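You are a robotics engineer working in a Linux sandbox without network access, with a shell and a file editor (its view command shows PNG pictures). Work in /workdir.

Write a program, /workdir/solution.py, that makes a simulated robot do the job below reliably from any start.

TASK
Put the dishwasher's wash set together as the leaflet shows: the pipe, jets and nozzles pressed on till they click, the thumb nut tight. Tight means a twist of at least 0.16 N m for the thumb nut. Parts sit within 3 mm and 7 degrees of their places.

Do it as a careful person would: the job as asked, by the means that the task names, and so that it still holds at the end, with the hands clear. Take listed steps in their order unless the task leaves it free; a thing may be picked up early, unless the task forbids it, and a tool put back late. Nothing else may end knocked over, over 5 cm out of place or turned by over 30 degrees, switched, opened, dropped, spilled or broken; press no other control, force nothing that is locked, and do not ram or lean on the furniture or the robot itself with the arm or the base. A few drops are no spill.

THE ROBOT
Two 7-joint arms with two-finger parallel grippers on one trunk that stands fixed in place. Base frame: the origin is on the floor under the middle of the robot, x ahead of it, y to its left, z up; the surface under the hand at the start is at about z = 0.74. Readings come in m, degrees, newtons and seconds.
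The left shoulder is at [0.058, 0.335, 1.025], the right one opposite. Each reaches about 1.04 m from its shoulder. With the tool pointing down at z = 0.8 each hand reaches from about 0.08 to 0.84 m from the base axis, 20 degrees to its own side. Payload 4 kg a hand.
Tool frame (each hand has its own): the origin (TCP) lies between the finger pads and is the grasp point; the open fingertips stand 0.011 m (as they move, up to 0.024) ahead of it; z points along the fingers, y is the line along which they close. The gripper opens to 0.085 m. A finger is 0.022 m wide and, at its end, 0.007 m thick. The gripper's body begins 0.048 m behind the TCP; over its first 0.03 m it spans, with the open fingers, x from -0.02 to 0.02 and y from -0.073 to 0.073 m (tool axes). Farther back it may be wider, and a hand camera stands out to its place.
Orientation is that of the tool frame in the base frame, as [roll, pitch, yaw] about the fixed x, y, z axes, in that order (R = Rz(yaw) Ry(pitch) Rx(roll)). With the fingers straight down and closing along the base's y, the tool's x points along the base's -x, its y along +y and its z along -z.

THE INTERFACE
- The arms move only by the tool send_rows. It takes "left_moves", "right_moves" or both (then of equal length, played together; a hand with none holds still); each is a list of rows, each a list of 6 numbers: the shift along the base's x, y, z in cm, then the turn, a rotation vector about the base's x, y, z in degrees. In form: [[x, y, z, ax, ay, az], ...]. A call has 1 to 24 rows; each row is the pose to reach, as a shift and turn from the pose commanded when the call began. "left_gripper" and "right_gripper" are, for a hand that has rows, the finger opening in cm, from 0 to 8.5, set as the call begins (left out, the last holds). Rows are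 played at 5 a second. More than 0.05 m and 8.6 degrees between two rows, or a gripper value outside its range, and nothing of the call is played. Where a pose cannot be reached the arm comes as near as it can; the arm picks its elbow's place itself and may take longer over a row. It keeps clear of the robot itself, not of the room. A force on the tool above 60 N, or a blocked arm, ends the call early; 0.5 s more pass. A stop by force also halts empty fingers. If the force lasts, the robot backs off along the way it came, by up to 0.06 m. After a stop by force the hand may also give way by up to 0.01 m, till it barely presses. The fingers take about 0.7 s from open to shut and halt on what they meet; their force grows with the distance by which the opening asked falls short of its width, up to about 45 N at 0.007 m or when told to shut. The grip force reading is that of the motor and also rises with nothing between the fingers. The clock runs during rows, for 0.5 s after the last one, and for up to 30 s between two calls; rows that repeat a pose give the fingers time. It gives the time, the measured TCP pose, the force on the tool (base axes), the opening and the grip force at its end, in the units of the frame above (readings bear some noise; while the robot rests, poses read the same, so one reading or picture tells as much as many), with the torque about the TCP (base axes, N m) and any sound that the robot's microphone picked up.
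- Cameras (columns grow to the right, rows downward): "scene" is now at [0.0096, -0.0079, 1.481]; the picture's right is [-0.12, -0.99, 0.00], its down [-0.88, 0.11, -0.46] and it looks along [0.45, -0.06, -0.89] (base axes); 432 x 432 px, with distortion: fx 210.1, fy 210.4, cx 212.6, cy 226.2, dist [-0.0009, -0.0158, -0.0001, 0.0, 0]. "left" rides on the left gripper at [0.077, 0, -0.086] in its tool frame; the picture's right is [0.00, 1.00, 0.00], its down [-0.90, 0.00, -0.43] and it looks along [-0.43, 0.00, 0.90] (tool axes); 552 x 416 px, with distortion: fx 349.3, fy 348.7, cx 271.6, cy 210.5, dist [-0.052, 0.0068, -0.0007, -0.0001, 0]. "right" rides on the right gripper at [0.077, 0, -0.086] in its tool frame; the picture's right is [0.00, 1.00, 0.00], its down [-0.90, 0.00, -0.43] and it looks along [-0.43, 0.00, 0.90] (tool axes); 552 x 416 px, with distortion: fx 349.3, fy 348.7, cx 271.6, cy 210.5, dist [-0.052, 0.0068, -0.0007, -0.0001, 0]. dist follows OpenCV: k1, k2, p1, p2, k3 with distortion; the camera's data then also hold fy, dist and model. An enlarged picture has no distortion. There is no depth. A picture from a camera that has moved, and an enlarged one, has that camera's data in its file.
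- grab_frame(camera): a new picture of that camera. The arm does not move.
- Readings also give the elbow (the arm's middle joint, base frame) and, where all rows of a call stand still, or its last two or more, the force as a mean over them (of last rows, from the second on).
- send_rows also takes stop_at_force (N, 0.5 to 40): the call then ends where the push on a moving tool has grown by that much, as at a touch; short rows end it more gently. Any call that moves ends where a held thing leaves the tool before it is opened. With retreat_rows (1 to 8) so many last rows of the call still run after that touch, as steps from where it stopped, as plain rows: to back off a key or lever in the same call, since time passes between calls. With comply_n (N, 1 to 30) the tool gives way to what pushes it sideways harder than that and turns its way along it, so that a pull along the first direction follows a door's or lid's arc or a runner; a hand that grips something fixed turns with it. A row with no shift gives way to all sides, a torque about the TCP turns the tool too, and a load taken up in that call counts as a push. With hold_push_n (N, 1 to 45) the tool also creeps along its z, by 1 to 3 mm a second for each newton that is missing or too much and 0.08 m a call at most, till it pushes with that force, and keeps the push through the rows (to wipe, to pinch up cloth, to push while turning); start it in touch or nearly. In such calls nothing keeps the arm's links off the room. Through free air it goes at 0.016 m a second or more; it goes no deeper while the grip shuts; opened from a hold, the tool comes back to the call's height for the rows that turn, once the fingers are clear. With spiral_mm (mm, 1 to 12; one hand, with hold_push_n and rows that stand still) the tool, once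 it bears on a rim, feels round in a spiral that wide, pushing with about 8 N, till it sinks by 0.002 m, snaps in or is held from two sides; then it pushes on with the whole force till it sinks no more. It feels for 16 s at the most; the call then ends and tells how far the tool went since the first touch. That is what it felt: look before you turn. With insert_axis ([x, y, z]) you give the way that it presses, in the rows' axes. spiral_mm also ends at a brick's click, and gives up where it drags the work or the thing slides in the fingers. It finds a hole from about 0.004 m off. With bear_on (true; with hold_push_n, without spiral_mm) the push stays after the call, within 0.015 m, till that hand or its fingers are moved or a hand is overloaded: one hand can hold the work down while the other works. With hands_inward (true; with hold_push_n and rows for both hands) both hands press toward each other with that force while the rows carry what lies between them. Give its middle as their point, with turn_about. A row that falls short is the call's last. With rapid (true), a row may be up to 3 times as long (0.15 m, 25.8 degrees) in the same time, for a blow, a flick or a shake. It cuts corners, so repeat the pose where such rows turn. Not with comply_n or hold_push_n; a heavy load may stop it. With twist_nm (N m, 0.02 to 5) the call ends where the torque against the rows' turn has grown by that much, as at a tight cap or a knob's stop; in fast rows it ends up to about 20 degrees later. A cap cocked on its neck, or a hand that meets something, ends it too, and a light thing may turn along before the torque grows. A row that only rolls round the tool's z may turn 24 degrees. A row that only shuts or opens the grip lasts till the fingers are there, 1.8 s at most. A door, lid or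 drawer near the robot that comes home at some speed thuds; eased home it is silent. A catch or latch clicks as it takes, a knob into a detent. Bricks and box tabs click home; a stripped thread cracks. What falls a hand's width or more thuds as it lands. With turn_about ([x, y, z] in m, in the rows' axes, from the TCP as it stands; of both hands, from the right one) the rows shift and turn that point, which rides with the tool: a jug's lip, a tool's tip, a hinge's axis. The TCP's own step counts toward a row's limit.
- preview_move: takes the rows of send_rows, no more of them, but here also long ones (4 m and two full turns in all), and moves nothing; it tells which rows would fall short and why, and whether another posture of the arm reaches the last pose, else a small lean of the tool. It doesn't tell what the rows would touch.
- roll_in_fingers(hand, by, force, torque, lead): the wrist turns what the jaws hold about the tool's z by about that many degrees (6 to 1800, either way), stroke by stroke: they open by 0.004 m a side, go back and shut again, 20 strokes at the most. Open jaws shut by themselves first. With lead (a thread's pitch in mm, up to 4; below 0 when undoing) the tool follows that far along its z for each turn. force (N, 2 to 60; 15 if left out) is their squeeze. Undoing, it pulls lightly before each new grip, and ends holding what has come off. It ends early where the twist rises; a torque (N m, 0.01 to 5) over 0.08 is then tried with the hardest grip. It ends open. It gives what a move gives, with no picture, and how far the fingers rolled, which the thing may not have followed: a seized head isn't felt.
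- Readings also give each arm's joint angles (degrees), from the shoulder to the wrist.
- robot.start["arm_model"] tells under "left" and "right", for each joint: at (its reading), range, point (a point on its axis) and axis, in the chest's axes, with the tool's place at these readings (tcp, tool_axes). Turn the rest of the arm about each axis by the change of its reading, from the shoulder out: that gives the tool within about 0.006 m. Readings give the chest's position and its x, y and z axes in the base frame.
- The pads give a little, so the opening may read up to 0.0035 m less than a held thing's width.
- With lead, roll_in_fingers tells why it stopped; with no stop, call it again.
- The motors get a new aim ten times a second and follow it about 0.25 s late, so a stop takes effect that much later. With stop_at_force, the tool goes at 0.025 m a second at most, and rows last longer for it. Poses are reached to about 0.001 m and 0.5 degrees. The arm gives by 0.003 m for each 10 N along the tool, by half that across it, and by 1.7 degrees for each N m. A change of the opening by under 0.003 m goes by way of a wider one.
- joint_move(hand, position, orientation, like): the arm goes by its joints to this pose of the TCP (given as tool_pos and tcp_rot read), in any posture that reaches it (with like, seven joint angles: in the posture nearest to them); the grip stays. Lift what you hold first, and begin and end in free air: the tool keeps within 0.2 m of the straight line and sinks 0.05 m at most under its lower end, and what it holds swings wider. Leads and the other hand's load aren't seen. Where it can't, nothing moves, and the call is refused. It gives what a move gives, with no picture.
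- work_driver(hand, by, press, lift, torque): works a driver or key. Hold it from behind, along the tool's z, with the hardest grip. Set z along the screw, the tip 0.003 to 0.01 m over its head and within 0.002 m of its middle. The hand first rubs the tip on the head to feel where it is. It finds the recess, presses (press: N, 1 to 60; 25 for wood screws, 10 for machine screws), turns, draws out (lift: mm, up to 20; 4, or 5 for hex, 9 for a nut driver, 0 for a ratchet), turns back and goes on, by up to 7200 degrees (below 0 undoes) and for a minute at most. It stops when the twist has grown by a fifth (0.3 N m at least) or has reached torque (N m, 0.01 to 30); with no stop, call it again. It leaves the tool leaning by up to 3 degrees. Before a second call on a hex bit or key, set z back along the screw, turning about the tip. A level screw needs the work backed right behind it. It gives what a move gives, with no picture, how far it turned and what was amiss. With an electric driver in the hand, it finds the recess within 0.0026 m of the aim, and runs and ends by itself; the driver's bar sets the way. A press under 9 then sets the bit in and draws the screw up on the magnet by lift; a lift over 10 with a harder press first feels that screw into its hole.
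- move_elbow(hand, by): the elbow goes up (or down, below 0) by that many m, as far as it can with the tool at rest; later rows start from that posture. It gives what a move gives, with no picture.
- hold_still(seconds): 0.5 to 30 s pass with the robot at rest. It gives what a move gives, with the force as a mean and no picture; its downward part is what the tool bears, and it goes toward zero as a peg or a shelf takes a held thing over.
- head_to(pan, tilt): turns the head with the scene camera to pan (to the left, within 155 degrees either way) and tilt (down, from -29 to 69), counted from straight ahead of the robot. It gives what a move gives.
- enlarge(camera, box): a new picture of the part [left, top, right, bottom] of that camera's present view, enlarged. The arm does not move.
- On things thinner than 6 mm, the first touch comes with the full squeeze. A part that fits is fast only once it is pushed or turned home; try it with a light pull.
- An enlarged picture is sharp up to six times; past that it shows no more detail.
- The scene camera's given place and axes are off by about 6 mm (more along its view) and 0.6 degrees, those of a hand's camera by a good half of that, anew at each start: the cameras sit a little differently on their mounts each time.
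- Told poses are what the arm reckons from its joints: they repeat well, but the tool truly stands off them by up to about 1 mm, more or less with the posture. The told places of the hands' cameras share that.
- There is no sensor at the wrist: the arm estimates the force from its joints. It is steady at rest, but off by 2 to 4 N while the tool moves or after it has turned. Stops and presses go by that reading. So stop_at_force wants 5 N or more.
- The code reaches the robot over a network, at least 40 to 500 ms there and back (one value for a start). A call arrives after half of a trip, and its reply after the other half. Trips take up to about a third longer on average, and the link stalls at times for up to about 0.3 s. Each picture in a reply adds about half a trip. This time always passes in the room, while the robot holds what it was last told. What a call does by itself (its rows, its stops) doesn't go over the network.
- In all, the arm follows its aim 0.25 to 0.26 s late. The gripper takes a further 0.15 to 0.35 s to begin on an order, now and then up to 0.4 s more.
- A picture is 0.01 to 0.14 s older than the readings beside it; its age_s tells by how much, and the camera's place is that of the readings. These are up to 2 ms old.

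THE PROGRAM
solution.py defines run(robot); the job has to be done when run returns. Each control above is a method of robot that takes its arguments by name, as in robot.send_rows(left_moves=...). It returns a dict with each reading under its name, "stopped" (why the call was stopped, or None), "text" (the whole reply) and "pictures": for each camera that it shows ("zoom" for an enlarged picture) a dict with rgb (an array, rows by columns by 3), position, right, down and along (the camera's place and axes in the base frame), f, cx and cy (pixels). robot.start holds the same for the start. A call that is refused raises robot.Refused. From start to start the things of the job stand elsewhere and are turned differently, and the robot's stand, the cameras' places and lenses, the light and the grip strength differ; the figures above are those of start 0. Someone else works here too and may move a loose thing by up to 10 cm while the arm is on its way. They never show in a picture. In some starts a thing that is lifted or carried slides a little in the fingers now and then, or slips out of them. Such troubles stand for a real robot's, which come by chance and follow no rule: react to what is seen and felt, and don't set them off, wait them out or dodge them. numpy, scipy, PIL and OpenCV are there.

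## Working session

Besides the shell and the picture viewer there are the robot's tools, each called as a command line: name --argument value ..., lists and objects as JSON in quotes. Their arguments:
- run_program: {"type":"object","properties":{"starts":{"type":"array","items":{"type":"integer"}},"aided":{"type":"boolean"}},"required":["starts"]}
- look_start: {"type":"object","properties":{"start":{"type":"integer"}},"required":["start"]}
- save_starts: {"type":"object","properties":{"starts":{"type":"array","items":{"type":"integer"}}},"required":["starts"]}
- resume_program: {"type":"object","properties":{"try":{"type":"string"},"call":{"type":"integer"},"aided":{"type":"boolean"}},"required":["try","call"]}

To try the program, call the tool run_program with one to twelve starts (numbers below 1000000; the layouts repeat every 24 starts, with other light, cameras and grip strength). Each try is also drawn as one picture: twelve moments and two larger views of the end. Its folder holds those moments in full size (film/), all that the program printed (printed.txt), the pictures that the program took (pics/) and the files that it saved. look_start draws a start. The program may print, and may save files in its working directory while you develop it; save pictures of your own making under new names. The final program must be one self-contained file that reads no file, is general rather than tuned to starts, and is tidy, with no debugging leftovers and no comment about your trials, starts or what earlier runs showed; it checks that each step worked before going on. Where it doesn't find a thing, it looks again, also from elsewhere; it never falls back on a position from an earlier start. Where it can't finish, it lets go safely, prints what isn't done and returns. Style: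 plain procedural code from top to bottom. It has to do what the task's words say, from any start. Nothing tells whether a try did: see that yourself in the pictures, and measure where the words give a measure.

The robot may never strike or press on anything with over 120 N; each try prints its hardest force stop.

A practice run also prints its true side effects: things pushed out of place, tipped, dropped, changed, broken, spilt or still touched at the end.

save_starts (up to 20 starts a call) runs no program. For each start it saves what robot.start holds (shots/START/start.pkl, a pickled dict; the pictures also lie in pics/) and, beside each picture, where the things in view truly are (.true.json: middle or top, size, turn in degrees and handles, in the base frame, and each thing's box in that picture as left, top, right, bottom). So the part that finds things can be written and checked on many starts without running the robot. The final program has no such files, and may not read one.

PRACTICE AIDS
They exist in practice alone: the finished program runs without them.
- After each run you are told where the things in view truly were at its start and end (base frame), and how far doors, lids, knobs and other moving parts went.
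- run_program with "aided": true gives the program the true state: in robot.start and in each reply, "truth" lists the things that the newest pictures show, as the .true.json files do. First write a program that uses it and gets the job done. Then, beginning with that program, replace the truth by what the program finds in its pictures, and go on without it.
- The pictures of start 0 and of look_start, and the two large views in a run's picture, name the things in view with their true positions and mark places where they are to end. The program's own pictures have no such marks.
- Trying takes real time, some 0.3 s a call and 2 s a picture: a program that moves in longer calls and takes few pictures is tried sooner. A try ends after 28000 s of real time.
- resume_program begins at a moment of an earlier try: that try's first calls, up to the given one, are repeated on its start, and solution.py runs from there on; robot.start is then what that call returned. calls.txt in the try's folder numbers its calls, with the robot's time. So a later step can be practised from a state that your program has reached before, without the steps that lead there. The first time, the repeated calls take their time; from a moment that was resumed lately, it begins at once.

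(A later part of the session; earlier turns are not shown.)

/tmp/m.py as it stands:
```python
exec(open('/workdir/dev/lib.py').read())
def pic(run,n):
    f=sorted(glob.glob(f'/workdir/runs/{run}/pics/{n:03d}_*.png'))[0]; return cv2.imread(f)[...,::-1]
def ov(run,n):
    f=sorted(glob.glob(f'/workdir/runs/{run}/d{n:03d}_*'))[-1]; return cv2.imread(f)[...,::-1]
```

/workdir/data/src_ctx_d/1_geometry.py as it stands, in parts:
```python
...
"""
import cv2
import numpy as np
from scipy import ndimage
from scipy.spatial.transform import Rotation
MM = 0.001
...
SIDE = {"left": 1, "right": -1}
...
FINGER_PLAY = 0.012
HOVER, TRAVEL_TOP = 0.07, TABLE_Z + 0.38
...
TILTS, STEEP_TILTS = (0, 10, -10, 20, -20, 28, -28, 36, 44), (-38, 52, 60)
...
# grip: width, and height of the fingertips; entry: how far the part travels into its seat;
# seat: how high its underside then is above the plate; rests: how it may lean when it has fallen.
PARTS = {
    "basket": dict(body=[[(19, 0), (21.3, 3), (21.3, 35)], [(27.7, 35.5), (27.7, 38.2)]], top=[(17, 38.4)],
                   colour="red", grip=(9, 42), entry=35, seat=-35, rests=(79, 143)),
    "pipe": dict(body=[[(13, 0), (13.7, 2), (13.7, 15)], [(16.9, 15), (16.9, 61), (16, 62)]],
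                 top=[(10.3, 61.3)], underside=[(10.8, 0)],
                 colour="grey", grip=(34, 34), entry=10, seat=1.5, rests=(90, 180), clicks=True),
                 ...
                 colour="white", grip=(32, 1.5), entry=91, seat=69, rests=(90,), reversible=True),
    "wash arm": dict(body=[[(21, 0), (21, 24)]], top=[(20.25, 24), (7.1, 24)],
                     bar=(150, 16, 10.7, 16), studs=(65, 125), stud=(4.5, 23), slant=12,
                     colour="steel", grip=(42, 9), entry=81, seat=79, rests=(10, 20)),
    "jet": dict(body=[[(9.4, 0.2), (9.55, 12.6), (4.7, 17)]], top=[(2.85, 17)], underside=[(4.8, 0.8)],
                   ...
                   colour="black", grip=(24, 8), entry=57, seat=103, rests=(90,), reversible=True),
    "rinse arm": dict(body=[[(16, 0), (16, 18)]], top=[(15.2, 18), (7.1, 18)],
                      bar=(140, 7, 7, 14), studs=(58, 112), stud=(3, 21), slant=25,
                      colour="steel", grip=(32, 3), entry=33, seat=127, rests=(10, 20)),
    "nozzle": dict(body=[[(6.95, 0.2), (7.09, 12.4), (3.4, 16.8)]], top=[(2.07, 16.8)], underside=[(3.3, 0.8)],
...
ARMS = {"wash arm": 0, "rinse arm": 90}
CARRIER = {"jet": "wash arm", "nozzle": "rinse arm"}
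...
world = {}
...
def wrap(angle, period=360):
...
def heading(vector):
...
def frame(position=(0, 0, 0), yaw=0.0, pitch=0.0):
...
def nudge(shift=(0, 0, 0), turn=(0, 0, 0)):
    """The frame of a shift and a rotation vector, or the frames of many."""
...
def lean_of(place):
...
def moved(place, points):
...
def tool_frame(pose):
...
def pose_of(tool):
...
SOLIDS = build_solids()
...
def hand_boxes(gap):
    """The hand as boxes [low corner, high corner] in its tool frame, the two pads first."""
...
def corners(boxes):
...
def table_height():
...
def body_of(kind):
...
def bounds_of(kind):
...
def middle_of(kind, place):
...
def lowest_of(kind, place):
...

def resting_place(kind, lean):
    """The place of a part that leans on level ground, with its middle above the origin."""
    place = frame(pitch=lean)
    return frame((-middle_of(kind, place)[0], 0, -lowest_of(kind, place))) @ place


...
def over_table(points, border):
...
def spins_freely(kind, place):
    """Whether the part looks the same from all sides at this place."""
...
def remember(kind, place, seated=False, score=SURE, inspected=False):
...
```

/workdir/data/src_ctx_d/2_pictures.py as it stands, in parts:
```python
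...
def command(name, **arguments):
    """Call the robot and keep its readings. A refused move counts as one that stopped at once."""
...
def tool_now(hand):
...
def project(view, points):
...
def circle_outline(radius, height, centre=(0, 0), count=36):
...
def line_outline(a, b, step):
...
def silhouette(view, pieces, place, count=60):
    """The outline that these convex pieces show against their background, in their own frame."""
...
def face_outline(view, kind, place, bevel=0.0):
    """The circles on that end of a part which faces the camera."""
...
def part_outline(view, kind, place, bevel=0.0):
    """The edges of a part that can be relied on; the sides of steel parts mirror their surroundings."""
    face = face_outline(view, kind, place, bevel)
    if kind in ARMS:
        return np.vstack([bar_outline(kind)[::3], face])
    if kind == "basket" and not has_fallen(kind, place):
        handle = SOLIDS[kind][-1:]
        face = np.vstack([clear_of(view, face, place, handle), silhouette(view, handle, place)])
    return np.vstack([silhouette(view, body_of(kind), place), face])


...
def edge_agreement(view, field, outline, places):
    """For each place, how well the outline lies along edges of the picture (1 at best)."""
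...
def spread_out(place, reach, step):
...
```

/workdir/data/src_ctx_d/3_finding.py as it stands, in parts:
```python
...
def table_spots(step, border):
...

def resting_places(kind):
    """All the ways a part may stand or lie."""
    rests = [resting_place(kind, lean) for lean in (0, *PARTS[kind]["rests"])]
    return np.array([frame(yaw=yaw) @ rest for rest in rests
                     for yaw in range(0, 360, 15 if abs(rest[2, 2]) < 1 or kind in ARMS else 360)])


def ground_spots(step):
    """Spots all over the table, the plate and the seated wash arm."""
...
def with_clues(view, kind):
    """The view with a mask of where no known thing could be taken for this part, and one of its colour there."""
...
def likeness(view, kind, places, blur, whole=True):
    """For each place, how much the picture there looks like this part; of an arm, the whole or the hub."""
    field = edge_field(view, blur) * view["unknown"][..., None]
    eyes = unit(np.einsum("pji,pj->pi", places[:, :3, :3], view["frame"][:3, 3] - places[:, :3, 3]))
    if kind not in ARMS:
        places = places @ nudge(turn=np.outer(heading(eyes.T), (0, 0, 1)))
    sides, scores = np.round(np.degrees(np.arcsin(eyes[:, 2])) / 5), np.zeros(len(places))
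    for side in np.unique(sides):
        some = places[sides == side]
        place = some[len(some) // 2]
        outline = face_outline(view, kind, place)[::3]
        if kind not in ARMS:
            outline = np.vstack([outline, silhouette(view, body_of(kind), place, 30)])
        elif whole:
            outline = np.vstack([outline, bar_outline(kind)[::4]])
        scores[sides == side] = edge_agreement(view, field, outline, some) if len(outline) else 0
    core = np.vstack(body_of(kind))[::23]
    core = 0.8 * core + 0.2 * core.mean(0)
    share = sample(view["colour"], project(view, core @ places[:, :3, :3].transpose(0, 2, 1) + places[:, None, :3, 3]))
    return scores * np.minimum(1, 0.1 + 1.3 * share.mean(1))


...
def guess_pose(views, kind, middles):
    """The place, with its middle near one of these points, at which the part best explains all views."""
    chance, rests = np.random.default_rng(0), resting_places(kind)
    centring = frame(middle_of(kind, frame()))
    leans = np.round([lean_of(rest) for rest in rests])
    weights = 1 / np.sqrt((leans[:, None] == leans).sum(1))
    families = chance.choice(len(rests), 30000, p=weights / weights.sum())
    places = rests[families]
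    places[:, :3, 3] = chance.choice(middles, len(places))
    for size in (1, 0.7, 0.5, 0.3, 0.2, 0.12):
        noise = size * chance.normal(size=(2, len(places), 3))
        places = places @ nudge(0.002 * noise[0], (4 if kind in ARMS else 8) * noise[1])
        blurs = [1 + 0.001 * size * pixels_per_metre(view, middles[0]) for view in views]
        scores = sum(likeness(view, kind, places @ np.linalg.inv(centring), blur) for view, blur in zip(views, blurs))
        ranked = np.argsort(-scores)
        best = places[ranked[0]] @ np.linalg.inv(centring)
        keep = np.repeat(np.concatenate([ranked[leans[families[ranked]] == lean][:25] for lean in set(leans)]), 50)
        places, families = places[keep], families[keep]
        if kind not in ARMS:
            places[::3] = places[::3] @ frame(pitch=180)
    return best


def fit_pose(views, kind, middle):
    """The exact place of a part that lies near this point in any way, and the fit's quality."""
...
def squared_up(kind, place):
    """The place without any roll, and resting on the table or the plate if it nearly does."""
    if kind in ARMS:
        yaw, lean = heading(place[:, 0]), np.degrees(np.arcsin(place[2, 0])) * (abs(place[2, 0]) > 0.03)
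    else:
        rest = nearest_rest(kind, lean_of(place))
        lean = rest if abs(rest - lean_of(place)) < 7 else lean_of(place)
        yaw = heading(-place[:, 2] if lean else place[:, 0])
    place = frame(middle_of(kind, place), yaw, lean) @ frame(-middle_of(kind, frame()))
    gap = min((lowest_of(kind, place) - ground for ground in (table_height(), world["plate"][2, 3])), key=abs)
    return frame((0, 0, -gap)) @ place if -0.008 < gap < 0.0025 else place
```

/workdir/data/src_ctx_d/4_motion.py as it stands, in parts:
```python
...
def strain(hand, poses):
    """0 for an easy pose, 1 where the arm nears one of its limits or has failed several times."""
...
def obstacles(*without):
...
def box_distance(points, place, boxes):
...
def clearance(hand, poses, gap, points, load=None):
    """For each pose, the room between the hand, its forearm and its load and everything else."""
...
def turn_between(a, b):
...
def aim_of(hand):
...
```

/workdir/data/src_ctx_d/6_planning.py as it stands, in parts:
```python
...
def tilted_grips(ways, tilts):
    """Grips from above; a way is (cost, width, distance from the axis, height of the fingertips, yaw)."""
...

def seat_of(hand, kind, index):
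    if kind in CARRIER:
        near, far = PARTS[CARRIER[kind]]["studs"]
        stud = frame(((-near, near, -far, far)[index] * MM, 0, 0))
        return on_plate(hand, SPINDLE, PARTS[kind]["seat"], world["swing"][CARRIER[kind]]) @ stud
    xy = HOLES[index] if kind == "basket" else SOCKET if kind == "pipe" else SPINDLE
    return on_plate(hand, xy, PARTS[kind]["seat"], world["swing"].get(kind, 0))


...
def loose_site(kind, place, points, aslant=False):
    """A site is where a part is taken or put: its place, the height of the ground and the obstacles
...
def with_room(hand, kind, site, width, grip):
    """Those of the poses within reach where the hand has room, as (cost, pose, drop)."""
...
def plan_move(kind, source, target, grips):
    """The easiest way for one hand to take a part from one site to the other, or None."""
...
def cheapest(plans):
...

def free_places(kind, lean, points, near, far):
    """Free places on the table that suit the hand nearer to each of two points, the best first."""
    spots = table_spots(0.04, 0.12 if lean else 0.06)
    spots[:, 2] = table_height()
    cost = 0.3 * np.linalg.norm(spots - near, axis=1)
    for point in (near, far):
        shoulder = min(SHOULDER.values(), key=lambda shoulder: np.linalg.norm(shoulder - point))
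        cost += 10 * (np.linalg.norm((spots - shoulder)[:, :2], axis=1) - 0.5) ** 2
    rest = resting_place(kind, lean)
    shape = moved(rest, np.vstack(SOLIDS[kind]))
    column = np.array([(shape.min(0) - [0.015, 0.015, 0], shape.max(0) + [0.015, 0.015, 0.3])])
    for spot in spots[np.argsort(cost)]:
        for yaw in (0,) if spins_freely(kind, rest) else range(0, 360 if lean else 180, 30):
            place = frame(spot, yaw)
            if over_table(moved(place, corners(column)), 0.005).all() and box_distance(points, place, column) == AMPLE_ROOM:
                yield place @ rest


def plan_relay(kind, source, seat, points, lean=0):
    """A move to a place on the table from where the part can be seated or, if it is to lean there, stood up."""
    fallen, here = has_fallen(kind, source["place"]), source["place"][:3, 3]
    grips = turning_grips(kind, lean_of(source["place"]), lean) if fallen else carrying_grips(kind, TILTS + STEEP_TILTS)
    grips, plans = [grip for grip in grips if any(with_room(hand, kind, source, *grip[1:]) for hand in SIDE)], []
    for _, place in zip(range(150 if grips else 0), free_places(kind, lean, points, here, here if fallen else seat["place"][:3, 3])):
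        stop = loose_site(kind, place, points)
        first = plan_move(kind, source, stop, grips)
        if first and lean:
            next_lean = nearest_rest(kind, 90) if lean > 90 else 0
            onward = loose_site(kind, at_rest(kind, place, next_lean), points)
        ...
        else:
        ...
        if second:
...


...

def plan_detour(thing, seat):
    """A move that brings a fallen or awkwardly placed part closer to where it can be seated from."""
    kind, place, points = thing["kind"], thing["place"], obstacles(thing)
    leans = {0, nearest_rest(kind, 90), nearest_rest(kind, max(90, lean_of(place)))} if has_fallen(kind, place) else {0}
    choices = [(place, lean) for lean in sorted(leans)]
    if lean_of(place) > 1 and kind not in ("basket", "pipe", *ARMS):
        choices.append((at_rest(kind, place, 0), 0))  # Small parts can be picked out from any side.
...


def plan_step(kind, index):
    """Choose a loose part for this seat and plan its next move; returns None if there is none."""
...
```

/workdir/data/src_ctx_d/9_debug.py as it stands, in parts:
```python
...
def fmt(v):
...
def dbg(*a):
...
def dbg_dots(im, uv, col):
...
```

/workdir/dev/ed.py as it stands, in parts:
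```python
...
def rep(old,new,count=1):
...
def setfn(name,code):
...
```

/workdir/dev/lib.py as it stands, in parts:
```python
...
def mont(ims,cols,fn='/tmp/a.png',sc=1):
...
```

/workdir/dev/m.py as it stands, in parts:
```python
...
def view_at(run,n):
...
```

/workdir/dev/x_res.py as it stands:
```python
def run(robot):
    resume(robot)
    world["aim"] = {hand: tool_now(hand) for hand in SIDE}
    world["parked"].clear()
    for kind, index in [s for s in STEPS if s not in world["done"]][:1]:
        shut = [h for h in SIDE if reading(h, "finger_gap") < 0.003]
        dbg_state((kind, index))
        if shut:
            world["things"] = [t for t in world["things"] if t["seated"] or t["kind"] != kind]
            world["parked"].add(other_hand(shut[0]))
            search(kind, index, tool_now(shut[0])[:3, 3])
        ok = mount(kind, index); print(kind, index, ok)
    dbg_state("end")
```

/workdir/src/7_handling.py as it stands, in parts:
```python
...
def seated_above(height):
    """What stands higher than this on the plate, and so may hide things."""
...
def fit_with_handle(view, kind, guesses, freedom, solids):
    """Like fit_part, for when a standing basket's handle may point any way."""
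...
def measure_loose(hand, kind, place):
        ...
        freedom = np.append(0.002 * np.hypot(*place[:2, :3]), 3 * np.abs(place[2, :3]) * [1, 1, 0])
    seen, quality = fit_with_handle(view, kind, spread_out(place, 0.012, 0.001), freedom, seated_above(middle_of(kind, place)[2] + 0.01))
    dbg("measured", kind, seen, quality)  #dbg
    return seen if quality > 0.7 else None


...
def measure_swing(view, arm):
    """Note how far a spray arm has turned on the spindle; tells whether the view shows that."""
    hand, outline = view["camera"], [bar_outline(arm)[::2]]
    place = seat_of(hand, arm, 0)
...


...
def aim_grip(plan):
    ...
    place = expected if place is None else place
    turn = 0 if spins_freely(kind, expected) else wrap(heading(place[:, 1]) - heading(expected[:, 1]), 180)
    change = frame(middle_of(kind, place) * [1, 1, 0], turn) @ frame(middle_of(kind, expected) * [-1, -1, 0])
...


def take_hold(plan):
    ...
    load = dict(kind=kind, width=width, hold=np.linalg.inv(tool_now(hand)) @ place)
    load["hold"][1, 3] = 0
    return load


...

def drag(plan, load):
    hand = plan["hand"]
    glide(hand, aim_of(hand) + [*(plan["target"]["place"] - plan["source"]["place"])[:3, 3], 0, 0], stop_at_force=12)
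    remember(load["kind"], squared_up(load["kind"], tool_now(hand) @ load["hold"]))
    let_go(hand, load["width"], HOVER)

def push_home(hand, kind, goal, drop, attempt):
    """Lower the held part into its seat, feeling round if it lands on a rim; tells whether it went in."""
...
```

View /tmp/a.png

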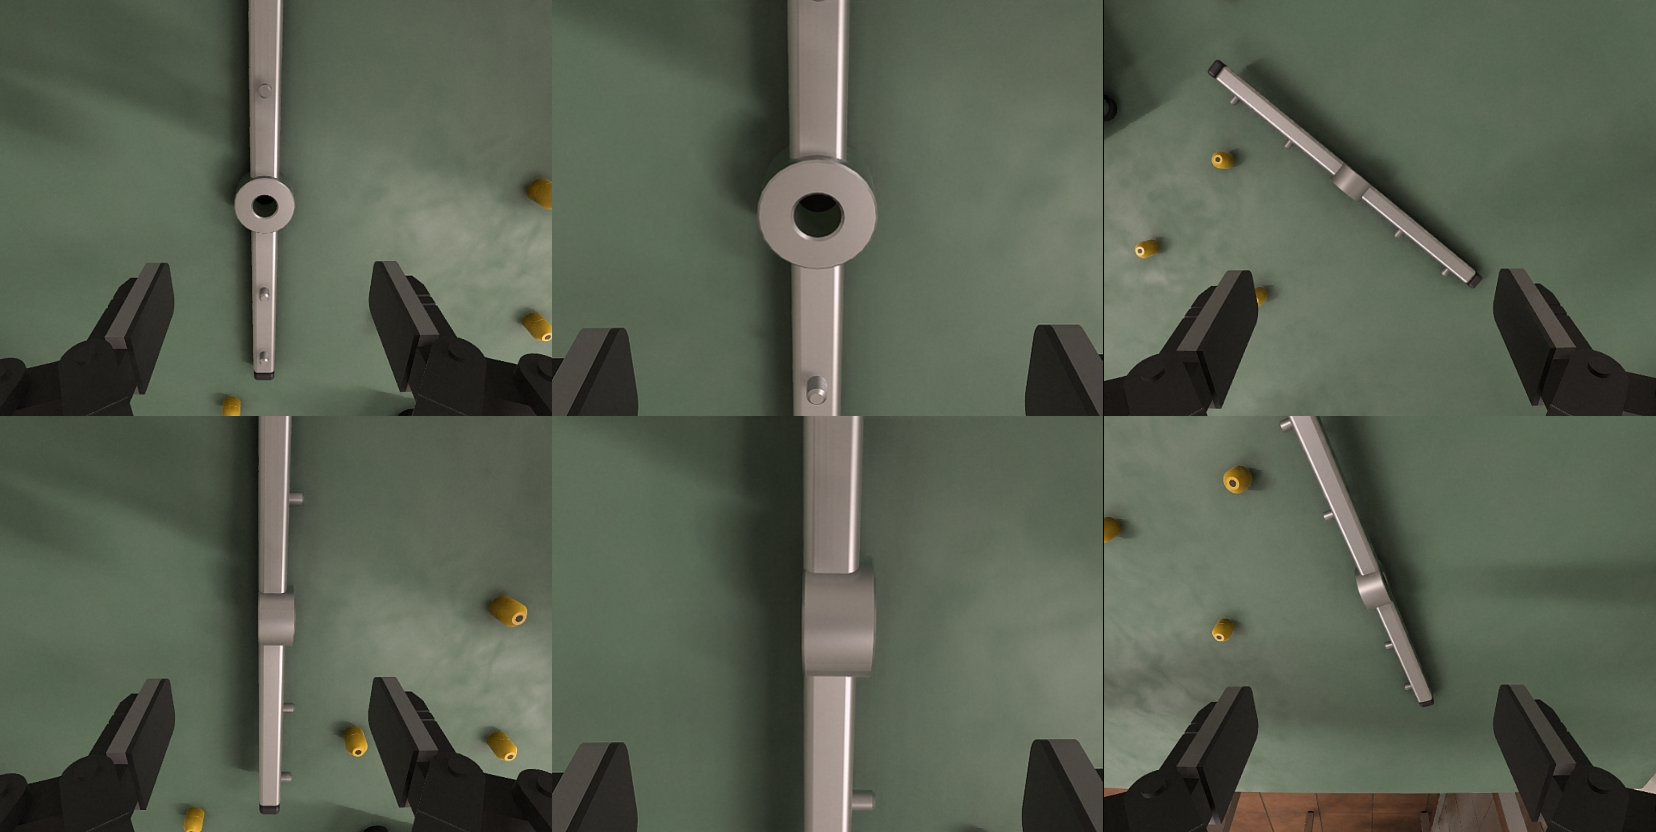

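```bash
cd /workdir; python - <<'E'
exec(open('dev/ed.py').read())
rep('''    "wash arm": dict(body=[[(21, 0), (21, 24)]], top=[(20.25, 24), (7.1, 24)],
''','''    "wash arm": dict(body=[[(21, 0), (21, 24)]], top=[(20.25, 24), (7.1, 24)], underside=[(20.25, 0), (7.1, 0)],
''')
rep('''    "rinse arm": dict(body=[[(16, 0), (16, 18)]], top=[(15.2, 18), (7.1, 18)],
''','''    "rinse arm": dict(body=[[(16, 0), (16, 18)]], top=[(15.2, 18), (7.1, 18)], underside=[(15.2, 0), (7.1, 0)],
''')
rep("seat=79, rests=(10, 20)),","seat=79, rests=(10, 20), rolls=(90, 180)),")
rep("seat=127, rests=(10, 20)),","seat=127, rests=(10, 20), rolls=(90, 167)),")
rep('''rests: how it may lean when it has fallen.
''','''rests: how it may lean when it has fallen;
# rolls: how far a spray arm may then be turned about its length.
''')
setfn('resting_place','''
def resting_place(kind, lean, roll=0):
    """The place of a part that leans on level ground, with its middle above the origin."""
    place = frame(pitch=lean) @ nudge(turn=(roll, 0, 0))
    return frame((*-middle_of(kind, place)[:2], -lowest_of(kind, place))) @ place


def roll_of(kind, place):
    """Whether a spray arm lies upright (0), on its side (90) or on its back (180)."""
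    return 90 * round(abs(heading(place[2, [2, 1]])) / 90) if kind in ARMS else 0
''')
setfn('bar_outline','''
def bar_outline(kind, roll=0):
    """The edges of a spray arm that show from above, but for the flat ends of its hub."""
    (length, near, far, top), (radius, height) = PARTS[kind]["bar"], PARTS[kind]["stud"]
    rails = {0: [(-1, top), (1, top)], 90: [(1, 0), (1, top)], 180: [(-1, 0), (1, 0)]}[roll]
    studs = np.outer((-1, 1), PARTS[kind]["studs"]).flatten()
    edges = [line_outline((end * 26, side * near, z), (end * (length - 8), side * far, z), 3)
             for end in (-1, 1) for side, z in rails]
    if roll == 0:
        edges += [circle_outline(radius, height, (x, 0), 10) for x in studs]
    if roll == 90:
        rims = np.vstack([circle_outline(*rim, count=120) for rim in PARTS[kind]["body"][0]])
        edges += [line_outline((x, 0, top), (x, 0, height), 0.7) for x in (*(studs - radius), *(studs + radius))]
        edges.append(rims[rims[:, 0, 1] > near * MM])
    return np.vstack(edges)
''')
rep("return np.vstack([bar_outline(kind)[::3], face])","return np.vstack([bar_outline(kind, roll_of(kind, place))[::3], face])")
setfn('resting_places','''
def resting_places(kind):
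    """All the ways a part may stand or lie."""
    rests = [resting_place(kind, lean) for lean in (0, *PARTS[kind]["rests"])]
    rests += [resting_place(kind, 0, roll) for roll in PARTS[kind].get("rolls", ())]
    return np.array([frame(yaw=yaw) @ rest for rest in rests
                     for yaw in range(0, 360, 15 if abs(rest[2, 2]) < 1 or kind in ARMS else 360)])
''')
rep('''    sides, scores = np.round(np.degrees(np.arcsin(eyes[:, 2])) / 5), np.zeros(len(places))
''','''    sides, scores = np.round(np.degrees(np.arcsin(eyes[:, 2])) / 5), np.zeros(len(places))
    if kind in ARMS:
        sides += 100 * np.round(places[:, 2, 2])
''')
rep("outline = np.vstack([outline, bar_outline(kind)[::4]])","outline = np.vstack([outline, bar_outline(kind, roll_of(kind, place))[::4]])")
rep('''    if kind not in ARMS:
        places = places @ nudge(turn=np.outer(heading(eyes.T), (0, 0, 1)))
    sides, scores = np.round(np.degrees(np.arcsin(eyes[:, 2])) / 5), np.zeros(len(places))
    if kind in ARMS:
        sides += 100 * np.round(places[:, 2, 2])
''','''    sides, scores = np.round(np.degrees(np.arcsin(eyes[:, 2])) / 5), np.zeros(len(places))
    if kind in ARMS:
        sides += 100 * np.round(places[:, 2, 2])
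    else:
        places = places @ nudge(turn=np.outer(heading(eyes.T), (0, 0, 1)))
''')
rep('''    for size in (1, 0.7, 0.5, 0.3, 0.2, 0.12):
        noise = size * chance.normal(size=(2, len(places), 3))
        places = places @ nudge(0.002 * noise[0], (4 if kind in ARMS else 8) * noise[1])
''','''    shifts, turns = (np.array([8, 2, 2]) * MM, 4) if kind in ARMS else (2 * MM, 8)
    for size in (1, 0.7, 0.5, 0.3, 0.2, 0.12):
        noise = size * chance.normal(size=(2, len(places), 3))
        places = places @ nudge(shifts * noise[0], turns * noise[1])
''')
rep('''    """The place without any roll, and resting on the table or the plate if it nearly does."""
    if kind in ARMS:
''','''    """The place without any slight roll, and resting on the table or the plate if it nearly does."""
    rolled = nudge(turn=(roll_of(kind, place), 0, 0))
    if kind in ARMS:
''')
rep("place = frame(middle_of(kind, place), yaw, lean) @ frame(-middle_of(kind, frame()))","place = frame(middle_of(kind, place), yaw, lean) @ rolled @ frame(-middle_of(kind, frame()))")
# motion
setfn('send','''
def play(hand, tools, gap=None, **options):
    """Play these tool frames as rows, and keep track of the one that the arm has been told to hold."""
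    start = world["aim"][hand]
    options[hand + "_moves"] = [np.append(100 * (tool - start)[:3, 3], turn_between(start, tool)).tolist() for tool in tools]
    if gap is not None:
        options[hand + "_gripper"] = float(100 * gap)
    reply = command("send_rows", **options)
    world["aim"][hand] = tool_now(hand) if reply["stopped"] or "hold_push_n" in options else tools[-1].copy()
    return reply


def send(hand, poses, gap=None, **options):
    """Play these poses. After a touch, the arm's aim is the nearest point of their path."""
    path = np.array([aim_of(hand), *poses])
    reply = play(hand, [tool_frame(pose) for pose in poses], gap, **options)
    if reply["stopped"] and "hold_push_n" not in options and "twist_nm" not in options:
        path[:, 3] = np.unwrap(path[:, 3], period=360)
        path = np.linspace(path[:-1], path[1:], 100).reshape(-1, 5)
        miss = np.linalg.norm(wrap(path - pose_of(tool_now(hand))) * [1, 1, 1, MM, MM], axis=1)
        world["aim"][hand] = tool_frame(path[miss.argmin()])
    return reply
''')
# planning
rep('''def seat_of(hand, kind, index):
''','''def hub_grips(kind, roll):
    """Grips on the hub of a spray arm that lies on its side or its back."""
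    rest = resting_place(kind, 0, roll)
    _, y, z = moved(rest, SOLIDS[kind][0]).T / MM
    grips = tilted_grips([(0, np.ptp(y), 0, z.max() - 12, yaw) for yaw in (0, 180)], TILTS)
    return [(cost, width, np.linalg.inv(rest) @ tool) for cost, width, tool in grips]


def seat_of(hand, kind, index):
''')
rep('''def free_places(kind, lean, points, near, far):
    """Free places on the table that suit the hand nearer to each of two points, the best first."""
    spots = table_spots(0.04, 0.12 if lean else 0.06)
''','''def free_places(kind, rest, points, near, far):
    """Where a part is free to rest so on the table; the places that suit the hand nearer to each of
    two points come first."""
    lean = lean_of(rest)
    spots = table_spots(0.04, 0.12 if lean else 0.06)
''')
rep('''    rest = resting_place(kind, lean)
    shape = moved(rest''','''    shape = moved(rest''')
rep('''    for _, place in zip(range(150 if grips else 0), free_places(kind, lean, points, here, here if fallen else seat["place"][:3, 3])):
''','''    places = free_places(kind, resting_place(kind, lean), points, here, here if fallen else seat["place"][:3, 3])
    for _, place in zip(range(150 if grips else 0), places):
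''')
rep('''def plan_detour(thing, seat):
''','''def rolling_way(pose, edge):
    """The tool frames that tip a gripped spray arm over this edge of its hub, those that then draw
    the fingers off it, and those that raise the hand again."""
    tipped = [edge @ nudge(turn=(-bank, 0, 0)) @ np.linalg.inv(edge) @ tool_frame(pose) for bank in range(0, 49, 4)]
    leaving = [frame(way * edge[:3, 1]) @ tipped[-1] for way in np.linspace(0, 0.04, 11)]
    rising = [frame(0.04 * edge[:3, 1] + (0, 0, min(0.012 * i, HOVER))) @ tool for i, tool in enumerate(tipped[::-1])]
    return tipped, leaving, rising


def plan_roll(kind, source):
    """A grip by which a spray arm can be tipped from its back onto its side, or from its side upright."""
    place, plans = source["place"], []
    hub, roll = (*middle_of(kind, place)[:2], source["floor"]), roll_of(kind, place)
    if source["floor"] > table_height() + 0.004 or abs(place[2, 0]) > 0.1 or not over_table(hub, 0.1):
        return None
    for grip_cost, width, grip in hub_grips(kind, roll):
        edges = [frame(hub, heading(place[:, 0]) + yaw) @ frame((0, width / 2, 0)) for yaw in range(0, 2 * roll, 180)]
        for hand in SIDE:
            for (cost, pose, _), edge in product(with_room(hand, kind, source, width, grip), edges):
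                tools = np.concatenate(rolling_way(pose, edge))[6:25:3]
                leaning = np.array([(*tool[:3, 3], heading(tool[:, 2]), 180 - lean_of(tool)) for tool in tools])
                effort = np.minimum(strain(hand, leaning), strain(hand, leaning * [1, 1, 1, 1, -1] + [0, 0, 0, 180, 0])).max()
                if effort < 0.8 and min(moved(tool, corners(hand_boxes(width + FINGER_PLAY)))[..., 2].min() for tool in tools) > source["floor"]:
                    rooms = [box_distance(source["points"], tool, hand_boxes(width + FINGER_PLAY)) for tool in tools]
                    rooms.append(box_distance(source["points"], frame(0.025 * edge[:3, 1]) @ place, bounds_of(kind)))
                    if min(*rooms, *clearance(hand, leaning, width, source["points"])) > 0.008:
                        plans.append(dict(cost=grip_cost + cost + 2 * effort, hand=hand, width=width, pick=pose, edge=edge))
    return plans and dict(cheapest(plans), kind=kind, source=source, purpose="roll") or None


def plan_righting(kind, source, points):
    """The next move for a spray arm that has rolled over: tipping it back, or taking it where there is room for that."""
    plan, here, roll = plan_roll(kind, source), source["place"][:3, 3], roll_of(kind, source["place"])
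    grips = [grip for grip in hub_grips(kind, roll) if any(with_room(hand, kind, source, *grip[1:]) for hand in SIDE)]
    for _, place in zip(range(150 if grips else 0), free_places(kind, resting_place(kind, 0, roll), points, here, here)):
        if plan:
            break
        stop = loose_site(kind, place, points)
        plan = plan_move(kind, source, stop, grips)
        plan = plan and plan_roll(kind, stop) and dict(plan, purpose="relay")
    return plan


def plan_detour(thing, seat):
''')
rep('''    kind, place, points = thing["kind"], thing["place"], obstacles(thing)
''','''    kind, place, points = thing["kind"], thing["place"], obstacles(thing)
    if roll_of(kind, place):
        return plan_righting(kind, loose_site(kind, place, points), points)
''')
rep('''import cv2
import numpy as np
from scipy import ndimage''','''from itertools import product

import cv2
import numpy as np
from scipy import ndimage''')
# handling
rep('''    seen, quality = fit_with_handle(view, kind, spread_out(place, 0.012, 0.001), freedom, seated_above(middle_of(kind, place)[2] + 0.01))
    dbg("measured", kind, seen, quality)  #dbg
    return seen if quality > 0.7 else None
''','''    guesses = spread_out(place, 0.024 if kind in ARMS else 0.012, 0.001)
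    seen, quality = fit_with_handle(view, kind, guesses, freedom, seated_above(middle_of(kind, place)[2] + 0.01))
    dbg("measured", kind, seen, quality)  #dbg
    return seen if quality > (0.85 if kind in CARRIER and spins_freely(kind, place) else 0.7) else None
''')
rep("wrap(heading(place[:, 1]) - heading(expected[:, 1]), 180)","wrap(turn_between(expected, place)[2], 180)")
rep('''    load["hold"][1, 3] = 0
''','''    load["hold"][1, 3] -= middle_of(kind, load["hold"])[1]
''')
rep('''def push_home(hand''','''def roll_over(plan):
    hand = plan["hand"]
    tipped, leaving, rising = rolling_way(aim_of(hand), world["aim"][hand] @ np.linalg.inv(tool_frame(plan["pick"])) @ plan["edge"])
    if play(hand, tipped, stop_at_force=15)["stopped"] or play(hand, leaving, plan["width"] + 0.005, stop_at_force=15)["stopped"]:
        rising = [frame((0, 0, height)) @ tool_now(hand) for height in np.linspace(0, HOVER, 6)]
    play(hand, rising, plan["width"] + FINGER_PLAY)


def push_home(hand''')
rep('''        drag(plan, load)
    else:''','''        drag(plan, load)
    elif plan["purpose"] == "roll":
        roll_over(plan)
    else:''')
E
ls runs/037_start103/state*; cat > /tmp/t1.py <<'E'
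exec(open('/workdir/dev/m.py').read())
import time
run='037_start103'
kind='rinse arm'
vs={}
for n in (202,206,207,209,210): 
    v=view_at(run,n)
    world["things"]=[t for t in world["things"] if t["kind"]!=kind]
    vs[n]=with_clues(v,kind)
middle=np.array([.675,-.323,.75]);t=time.time()
p=guess_pose([vs[202],vs[206]],kind,[middle]);print(fmt(p),time.time()-t)
p=guess_pose([vs[202],vs[206],vs[209]],kind,[middle_of(kind,p)]);print(fmt(p))
p,q=fit_pose([vs[207],vs[210]],kind,middle_of(kind,p));print(p,q,time.time()-t)
remember(kind,p,inspected=True)
plan=plan_step(kind,0);print(time.time()-t,plan and {k:fmt(v) for k,v in plan.items() if k not in('source','target','thing')})
mont([cv2.imread(f)[...,::-1] for f in sorted(glob.glob('/tmp/o/d*'))[-2:]],2)
E
python /tmp/t1.py
```

```text
runs/037_start103/state030.pkl
runs/037_start103/state045.pkl
runs/037_start103/state060.pkl
runs/037_start103/state073.pkl
runs/037_start103/state087.pkl
runs/037_start103/state120.pkl
runs/037_start103/state134.pkl
runs/037_start103/state148.pkl
runs/037_start103/state162.pkl
runs/037_start103/state176.pkl
runs/037_start103/state189.pkl
runs/037_start103/state354.pkl
<682.8 -325.6 751.0 y-68.7 t89.7> 4.654938697814941
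<683.2 -324.6 754.3 y-68.8 t91.5>
[[ 0.3594 -0.933  -0.0193  0.6755]
 [-0.9317 -0.3599  0.05   -0.3282]
 [-0.0536  0.     -0.9986  0.7668]
 [ 0.      0.      0.      1.    ]] 0.5732758620689655 14.836073160171509
59.12946629524231 None
```

View /tmp/a.png

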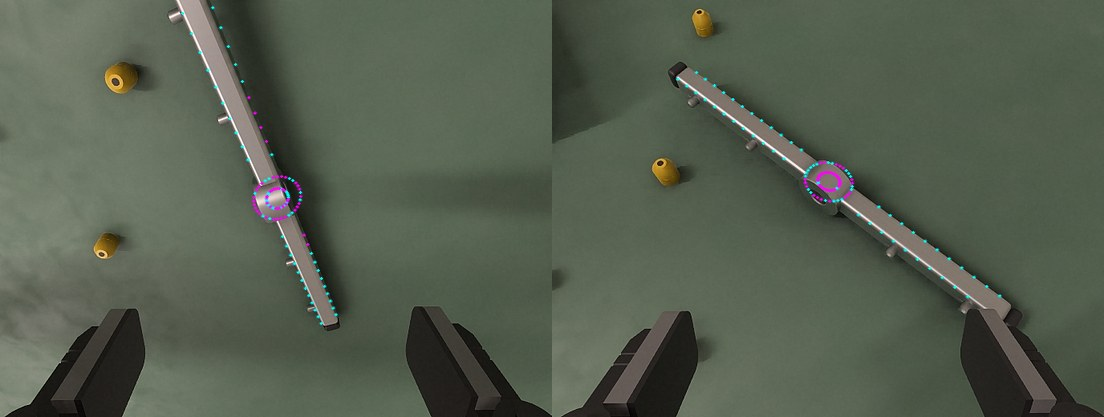

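```bash
cd /workdir; python - <<'E'
exec(open('dev/ed.py').read())
rep('''    centring = frame(middle_of(kind, frame()))
''','''    centring = frame((0, 0, PARTS[kind]["bar"][3] * MM / 2) if kind in ARMS else middle_of(kind, frame()))
''')
rep('''        if kind not in ARMS:
            places[::3] = places[::3] @ frame(pitch=180)
''','''        places[::3] = places[::3] @ frame(pitch=180)
''')
E
cat > /tmp/t1.py <<'E'
exec(open('/workdir/dev/m.py').read())
import time
run='037_start103'
kind='rinse arm'
vs={}
for n in (202,206,207,209,210): 
    v=view_at(run,n)
    world["things"]=[t for t in world["things"] if t["kind"]!=kind]
    vs[n]=with_clues(v,kind)
middle=np.array([.675,-.323,.75]);t=time.time()
p=guess_pose([vs[202],vs[206]],kind,[middle]);print(fmt(p),time.time()-t)
p1=guess_pose([vs[202],vs[206],vs[209]],kind,[middle_of(kind,p)]);print(fmt(p1))
p2=guess_pose([vs[207],vs[210]],kind,[middle_of(kind,p1)]);print(fmt(p2))
ims=[]
for p in (p1,p2):
  for n in (207,210):
    v=vs[n];print(likeness(v,kind,p[None],1.2));im=v['rgb'].copy();dbg_dots(im,project(v,moved(p,part_outline(v,kind,p)[:,0])),(255,0,255));ims.append(im)
mont(ims,2,sc=1.4)
E
python /tmp/t1.py
```

```text
<682.7 -324.4 752.2 y-68.8 t91.3> 2.8018386363983154
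<682.8 -325.2 754.7 y-68.7 t89.1>
<679.1 -332.4 760.2 y-68.9 t170.7>
[0.4265]
[0.4501]
[0.4182]
[0.5469]
```

View /tmp/a.png

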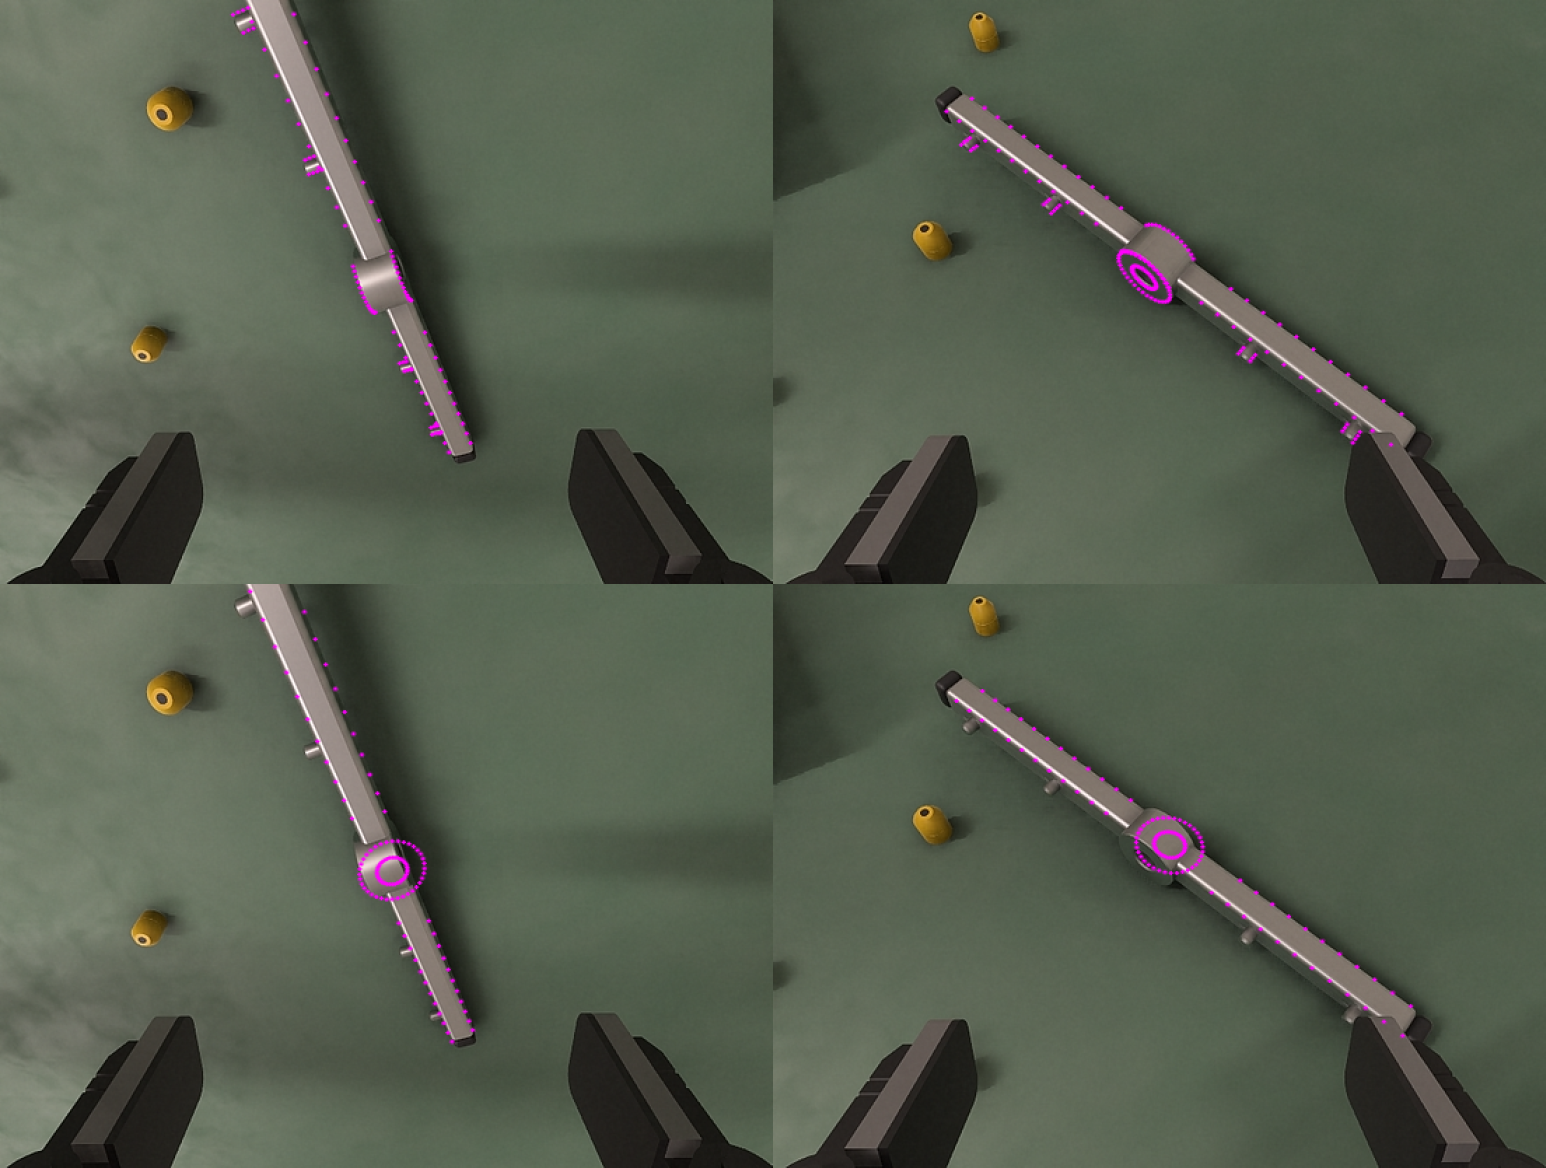

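```bash
cd /workdir; python - <<'E'
exec(open('dev/ed.py').read())
setfn('bar_outline','''
def arm_outlines(kind, roll=0):
    """The edges of a spray arm that show from above: of its bar, of its studs and of its hub's round side."""
    (length, near, far, top), (radius, height) = PARTS[kind]["bar"], PARTS[kind]["stud"]
    rails = {0: [(-1, top), (1, top)], 90: [(1, 0.7), (1, top - 0.7)], 180: [(-1, 0), (1, 0)]}[roll]
    rails = [line_outline((end * 26, side * near, z), (end * (length - 8), side * far, z), 3)
             for end in (-1, 1) for side, z in rails]
    xs, studs, rims = np.outer((-1, 1), PARTS[kind]["studs"]).flatten(), [], []
    if roll == 0:
        studs = [circle_outline(radius, height, (x, 0), 10) for x in xs]
    if roll == 90:
        studs = [line_outline((x, 0, top), (x, 0, height), 0.8) for side in (-0.9, 0.9) for x in xs + side * radius]
        rims = [circle_outline(*rim, count=120)[15:46] for rim in PARTS[kind]["body"][0]]
    return [np.reshape(edges, (-1, 2, 3)) for edges in (rails, studs, rims)]


def bar_outline(kind, roll=0):
    return np.vstack(arm_outlines(kind, roll))
''')
rep('''        outline = face_outline(view, kind, place)[::3]
        if kind not in ARMS:
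            outline = np.vstack([outline, silhouette(view, body_of(kind), place, 30)])
        elif whole:
            outline = np.vstack([outline, bar_outline(kind, roll_of(kind, place))[::4]])
        scores[sides == side] = edge_agreement(view, field, outline, some) if len(outline) else 0
''','''        face = face_outline(view, kind, place)[::3]
        if kind in ARMS:
            rails, studs, rims = arm_outlines(kind, roll_of(kind, place))
            outlines = [np.vstack([face, rims[::3]]), rails[::4], studs[::2]][:3 if whole else 1]
        else:
            outlines = [np.vstack([face, silhouette(view, body_of(kind), place, 30)])]
        agreements = [edge_agreement(view, field, outline, some) if len(outline) else 0.15 for outline in outlines]
        scores[sides == side] = sum(agreements) / len(outlines)
''')
E
cat >> /tmp/t1.py <<'E'
p,q=fit_pose([vs[207],vs[210]],kind,middle_of(kind,p1));print(p,q,time.time()-t)
remember(kind,p,inspected=True)
plan=plan_step(kind,0);print(time.time()-t,plan and {k:fmt(v) for k,v in plan.items() if k not in('source','target','thing')})
E
python /tmp/t1.py
```

```text
<682.3 -324.8 753.7 y-68.4 t88.4> 3.2135696411132812
<682.9 -324.9 754.8 y-68.4 t90.3>
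<682.9 -325.0 754.5 y-68.7 t88.6>
[0.4256]
[0.5497]
[0.5412]
[0.5028]
[[ 0.3617  0.0213 -0.9321  0.6833]
 [-0.9304 -0.0549 -0.3623 -0.3251]
 [-0.0589  0.9983  0.      0.7556]
 [ 0.      0.      0.      1.    ]] 0.8925619834710744 11.237715482711792
11.624693155288696 {'cost': '0.389', 'hand': 'right', 'width': '0.018', 'pick': '[674.2 -330.4 784.0 y111 t3]', 'put': '[570.5 -446.5 784.1 y0 t0]', 'drop': '0', 'kind': 'rinse arm', 'purpose': 'relay'}
```

```bash
cd /workdir; python dev/build.py dev dev/x_res.py state=runs/037_start103/state189.pkl
```

```text
2285 lines
```

resume_program --try "037_start103" --call 198

```text
start 103: the program ran to its end; ended at 1336 s after 285 calls; force stops 0; side effects: none; picture: runs/038_start103/film.png
truly, at the start (base frame, m): sump plate middle [0.441, -0.019, 0.844], turned -90.0 degrees; filter basket middle [0.594, 0.422, 0.768], turned -96.0 degrees; filter basket middle [0.409, -0.407, 0.768], turned 109.0 degrees; bearing ring middle [0.458, 0.489, 0.745], turned -140.0 degrees; wash arm middle [0.62, 0.236, 0.752], turned 9.0 degrees; spacer middle [0.739, 0.06, 0.752], turned 149.0 degrees; rinse arm middle [0.702, -0.319, 0.75], turned -71.0 degrees; overflow pipe middle [0.576, -0.515, 0.771], turned 83.0 degrees; wash jet middle [0.396, 0.289, 0.748], turned 33.0 degrees; wash jet middle [0.689, 0.013, 0.748], turned 89.0 degrees; wash jet middle [0.33, 0.212, 0.748], turned 144.0 degrees; wash jet middle [0.609, 0.062, 0.748], turned -84.0 degrees; rinse nozzle middle [0.49, -0.292, 0.748], turned -17.0 degrees; rinse nozzle middle [0.589, -0.259, 0.748], turned 155.0 degrees; rinse nozzle middle [0.553, -0.376, 0.748], turned 27.0 degrees; rinse nozzle middle [0.666, -0.138, 0.748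], turned -79.0 degrees
truly, at the end (base frame, m): sump plate middle [0.441, -0.019, 0.844], turned -90.0 degrees; filter basket middle [0.401, 0.091, 0.782], turned 90.0 degrees; filter basket middle [0.4, -0.13, 0.782], turned -90.0 degrees; wash arm middle [0.624, 0.236, 0.752], turned 7.0 degrees; spacer middle [0.743, 0.063, 0.752], turned 150.0 degrees; rinse arm middle [0.461, -0.02, 0.878], turned -6.0 degrees; overflow pipe middle [0.383, -0.019, 0.821], turned 128.0 degrees; wash jet middle [0.399, 0.291, 0.748], turned 32.0 degrees; wash jet middle [0.689, 0.013, 0.748], turned 89.0 degrees; wash jet middle [0.33, 0.212, 0.748], turned 144.0 degrees; wash jet middle [0.609, 0.062, 0.748], turned -84.0 degrees; rinse nozzle middle [0.49, -0.292, 0.748], turned -17.0 degrees; rinse nozzle middle [0.589, -0.259, 0.748], turned 155.0 degrees; rinse nozzle middle [0.553, -0.376, 0.748], turned 27.0 degrees; thumb nut middle [0.337, -0.489, 0.748], turned 85.0 degrees
rinse arm 0 False
```

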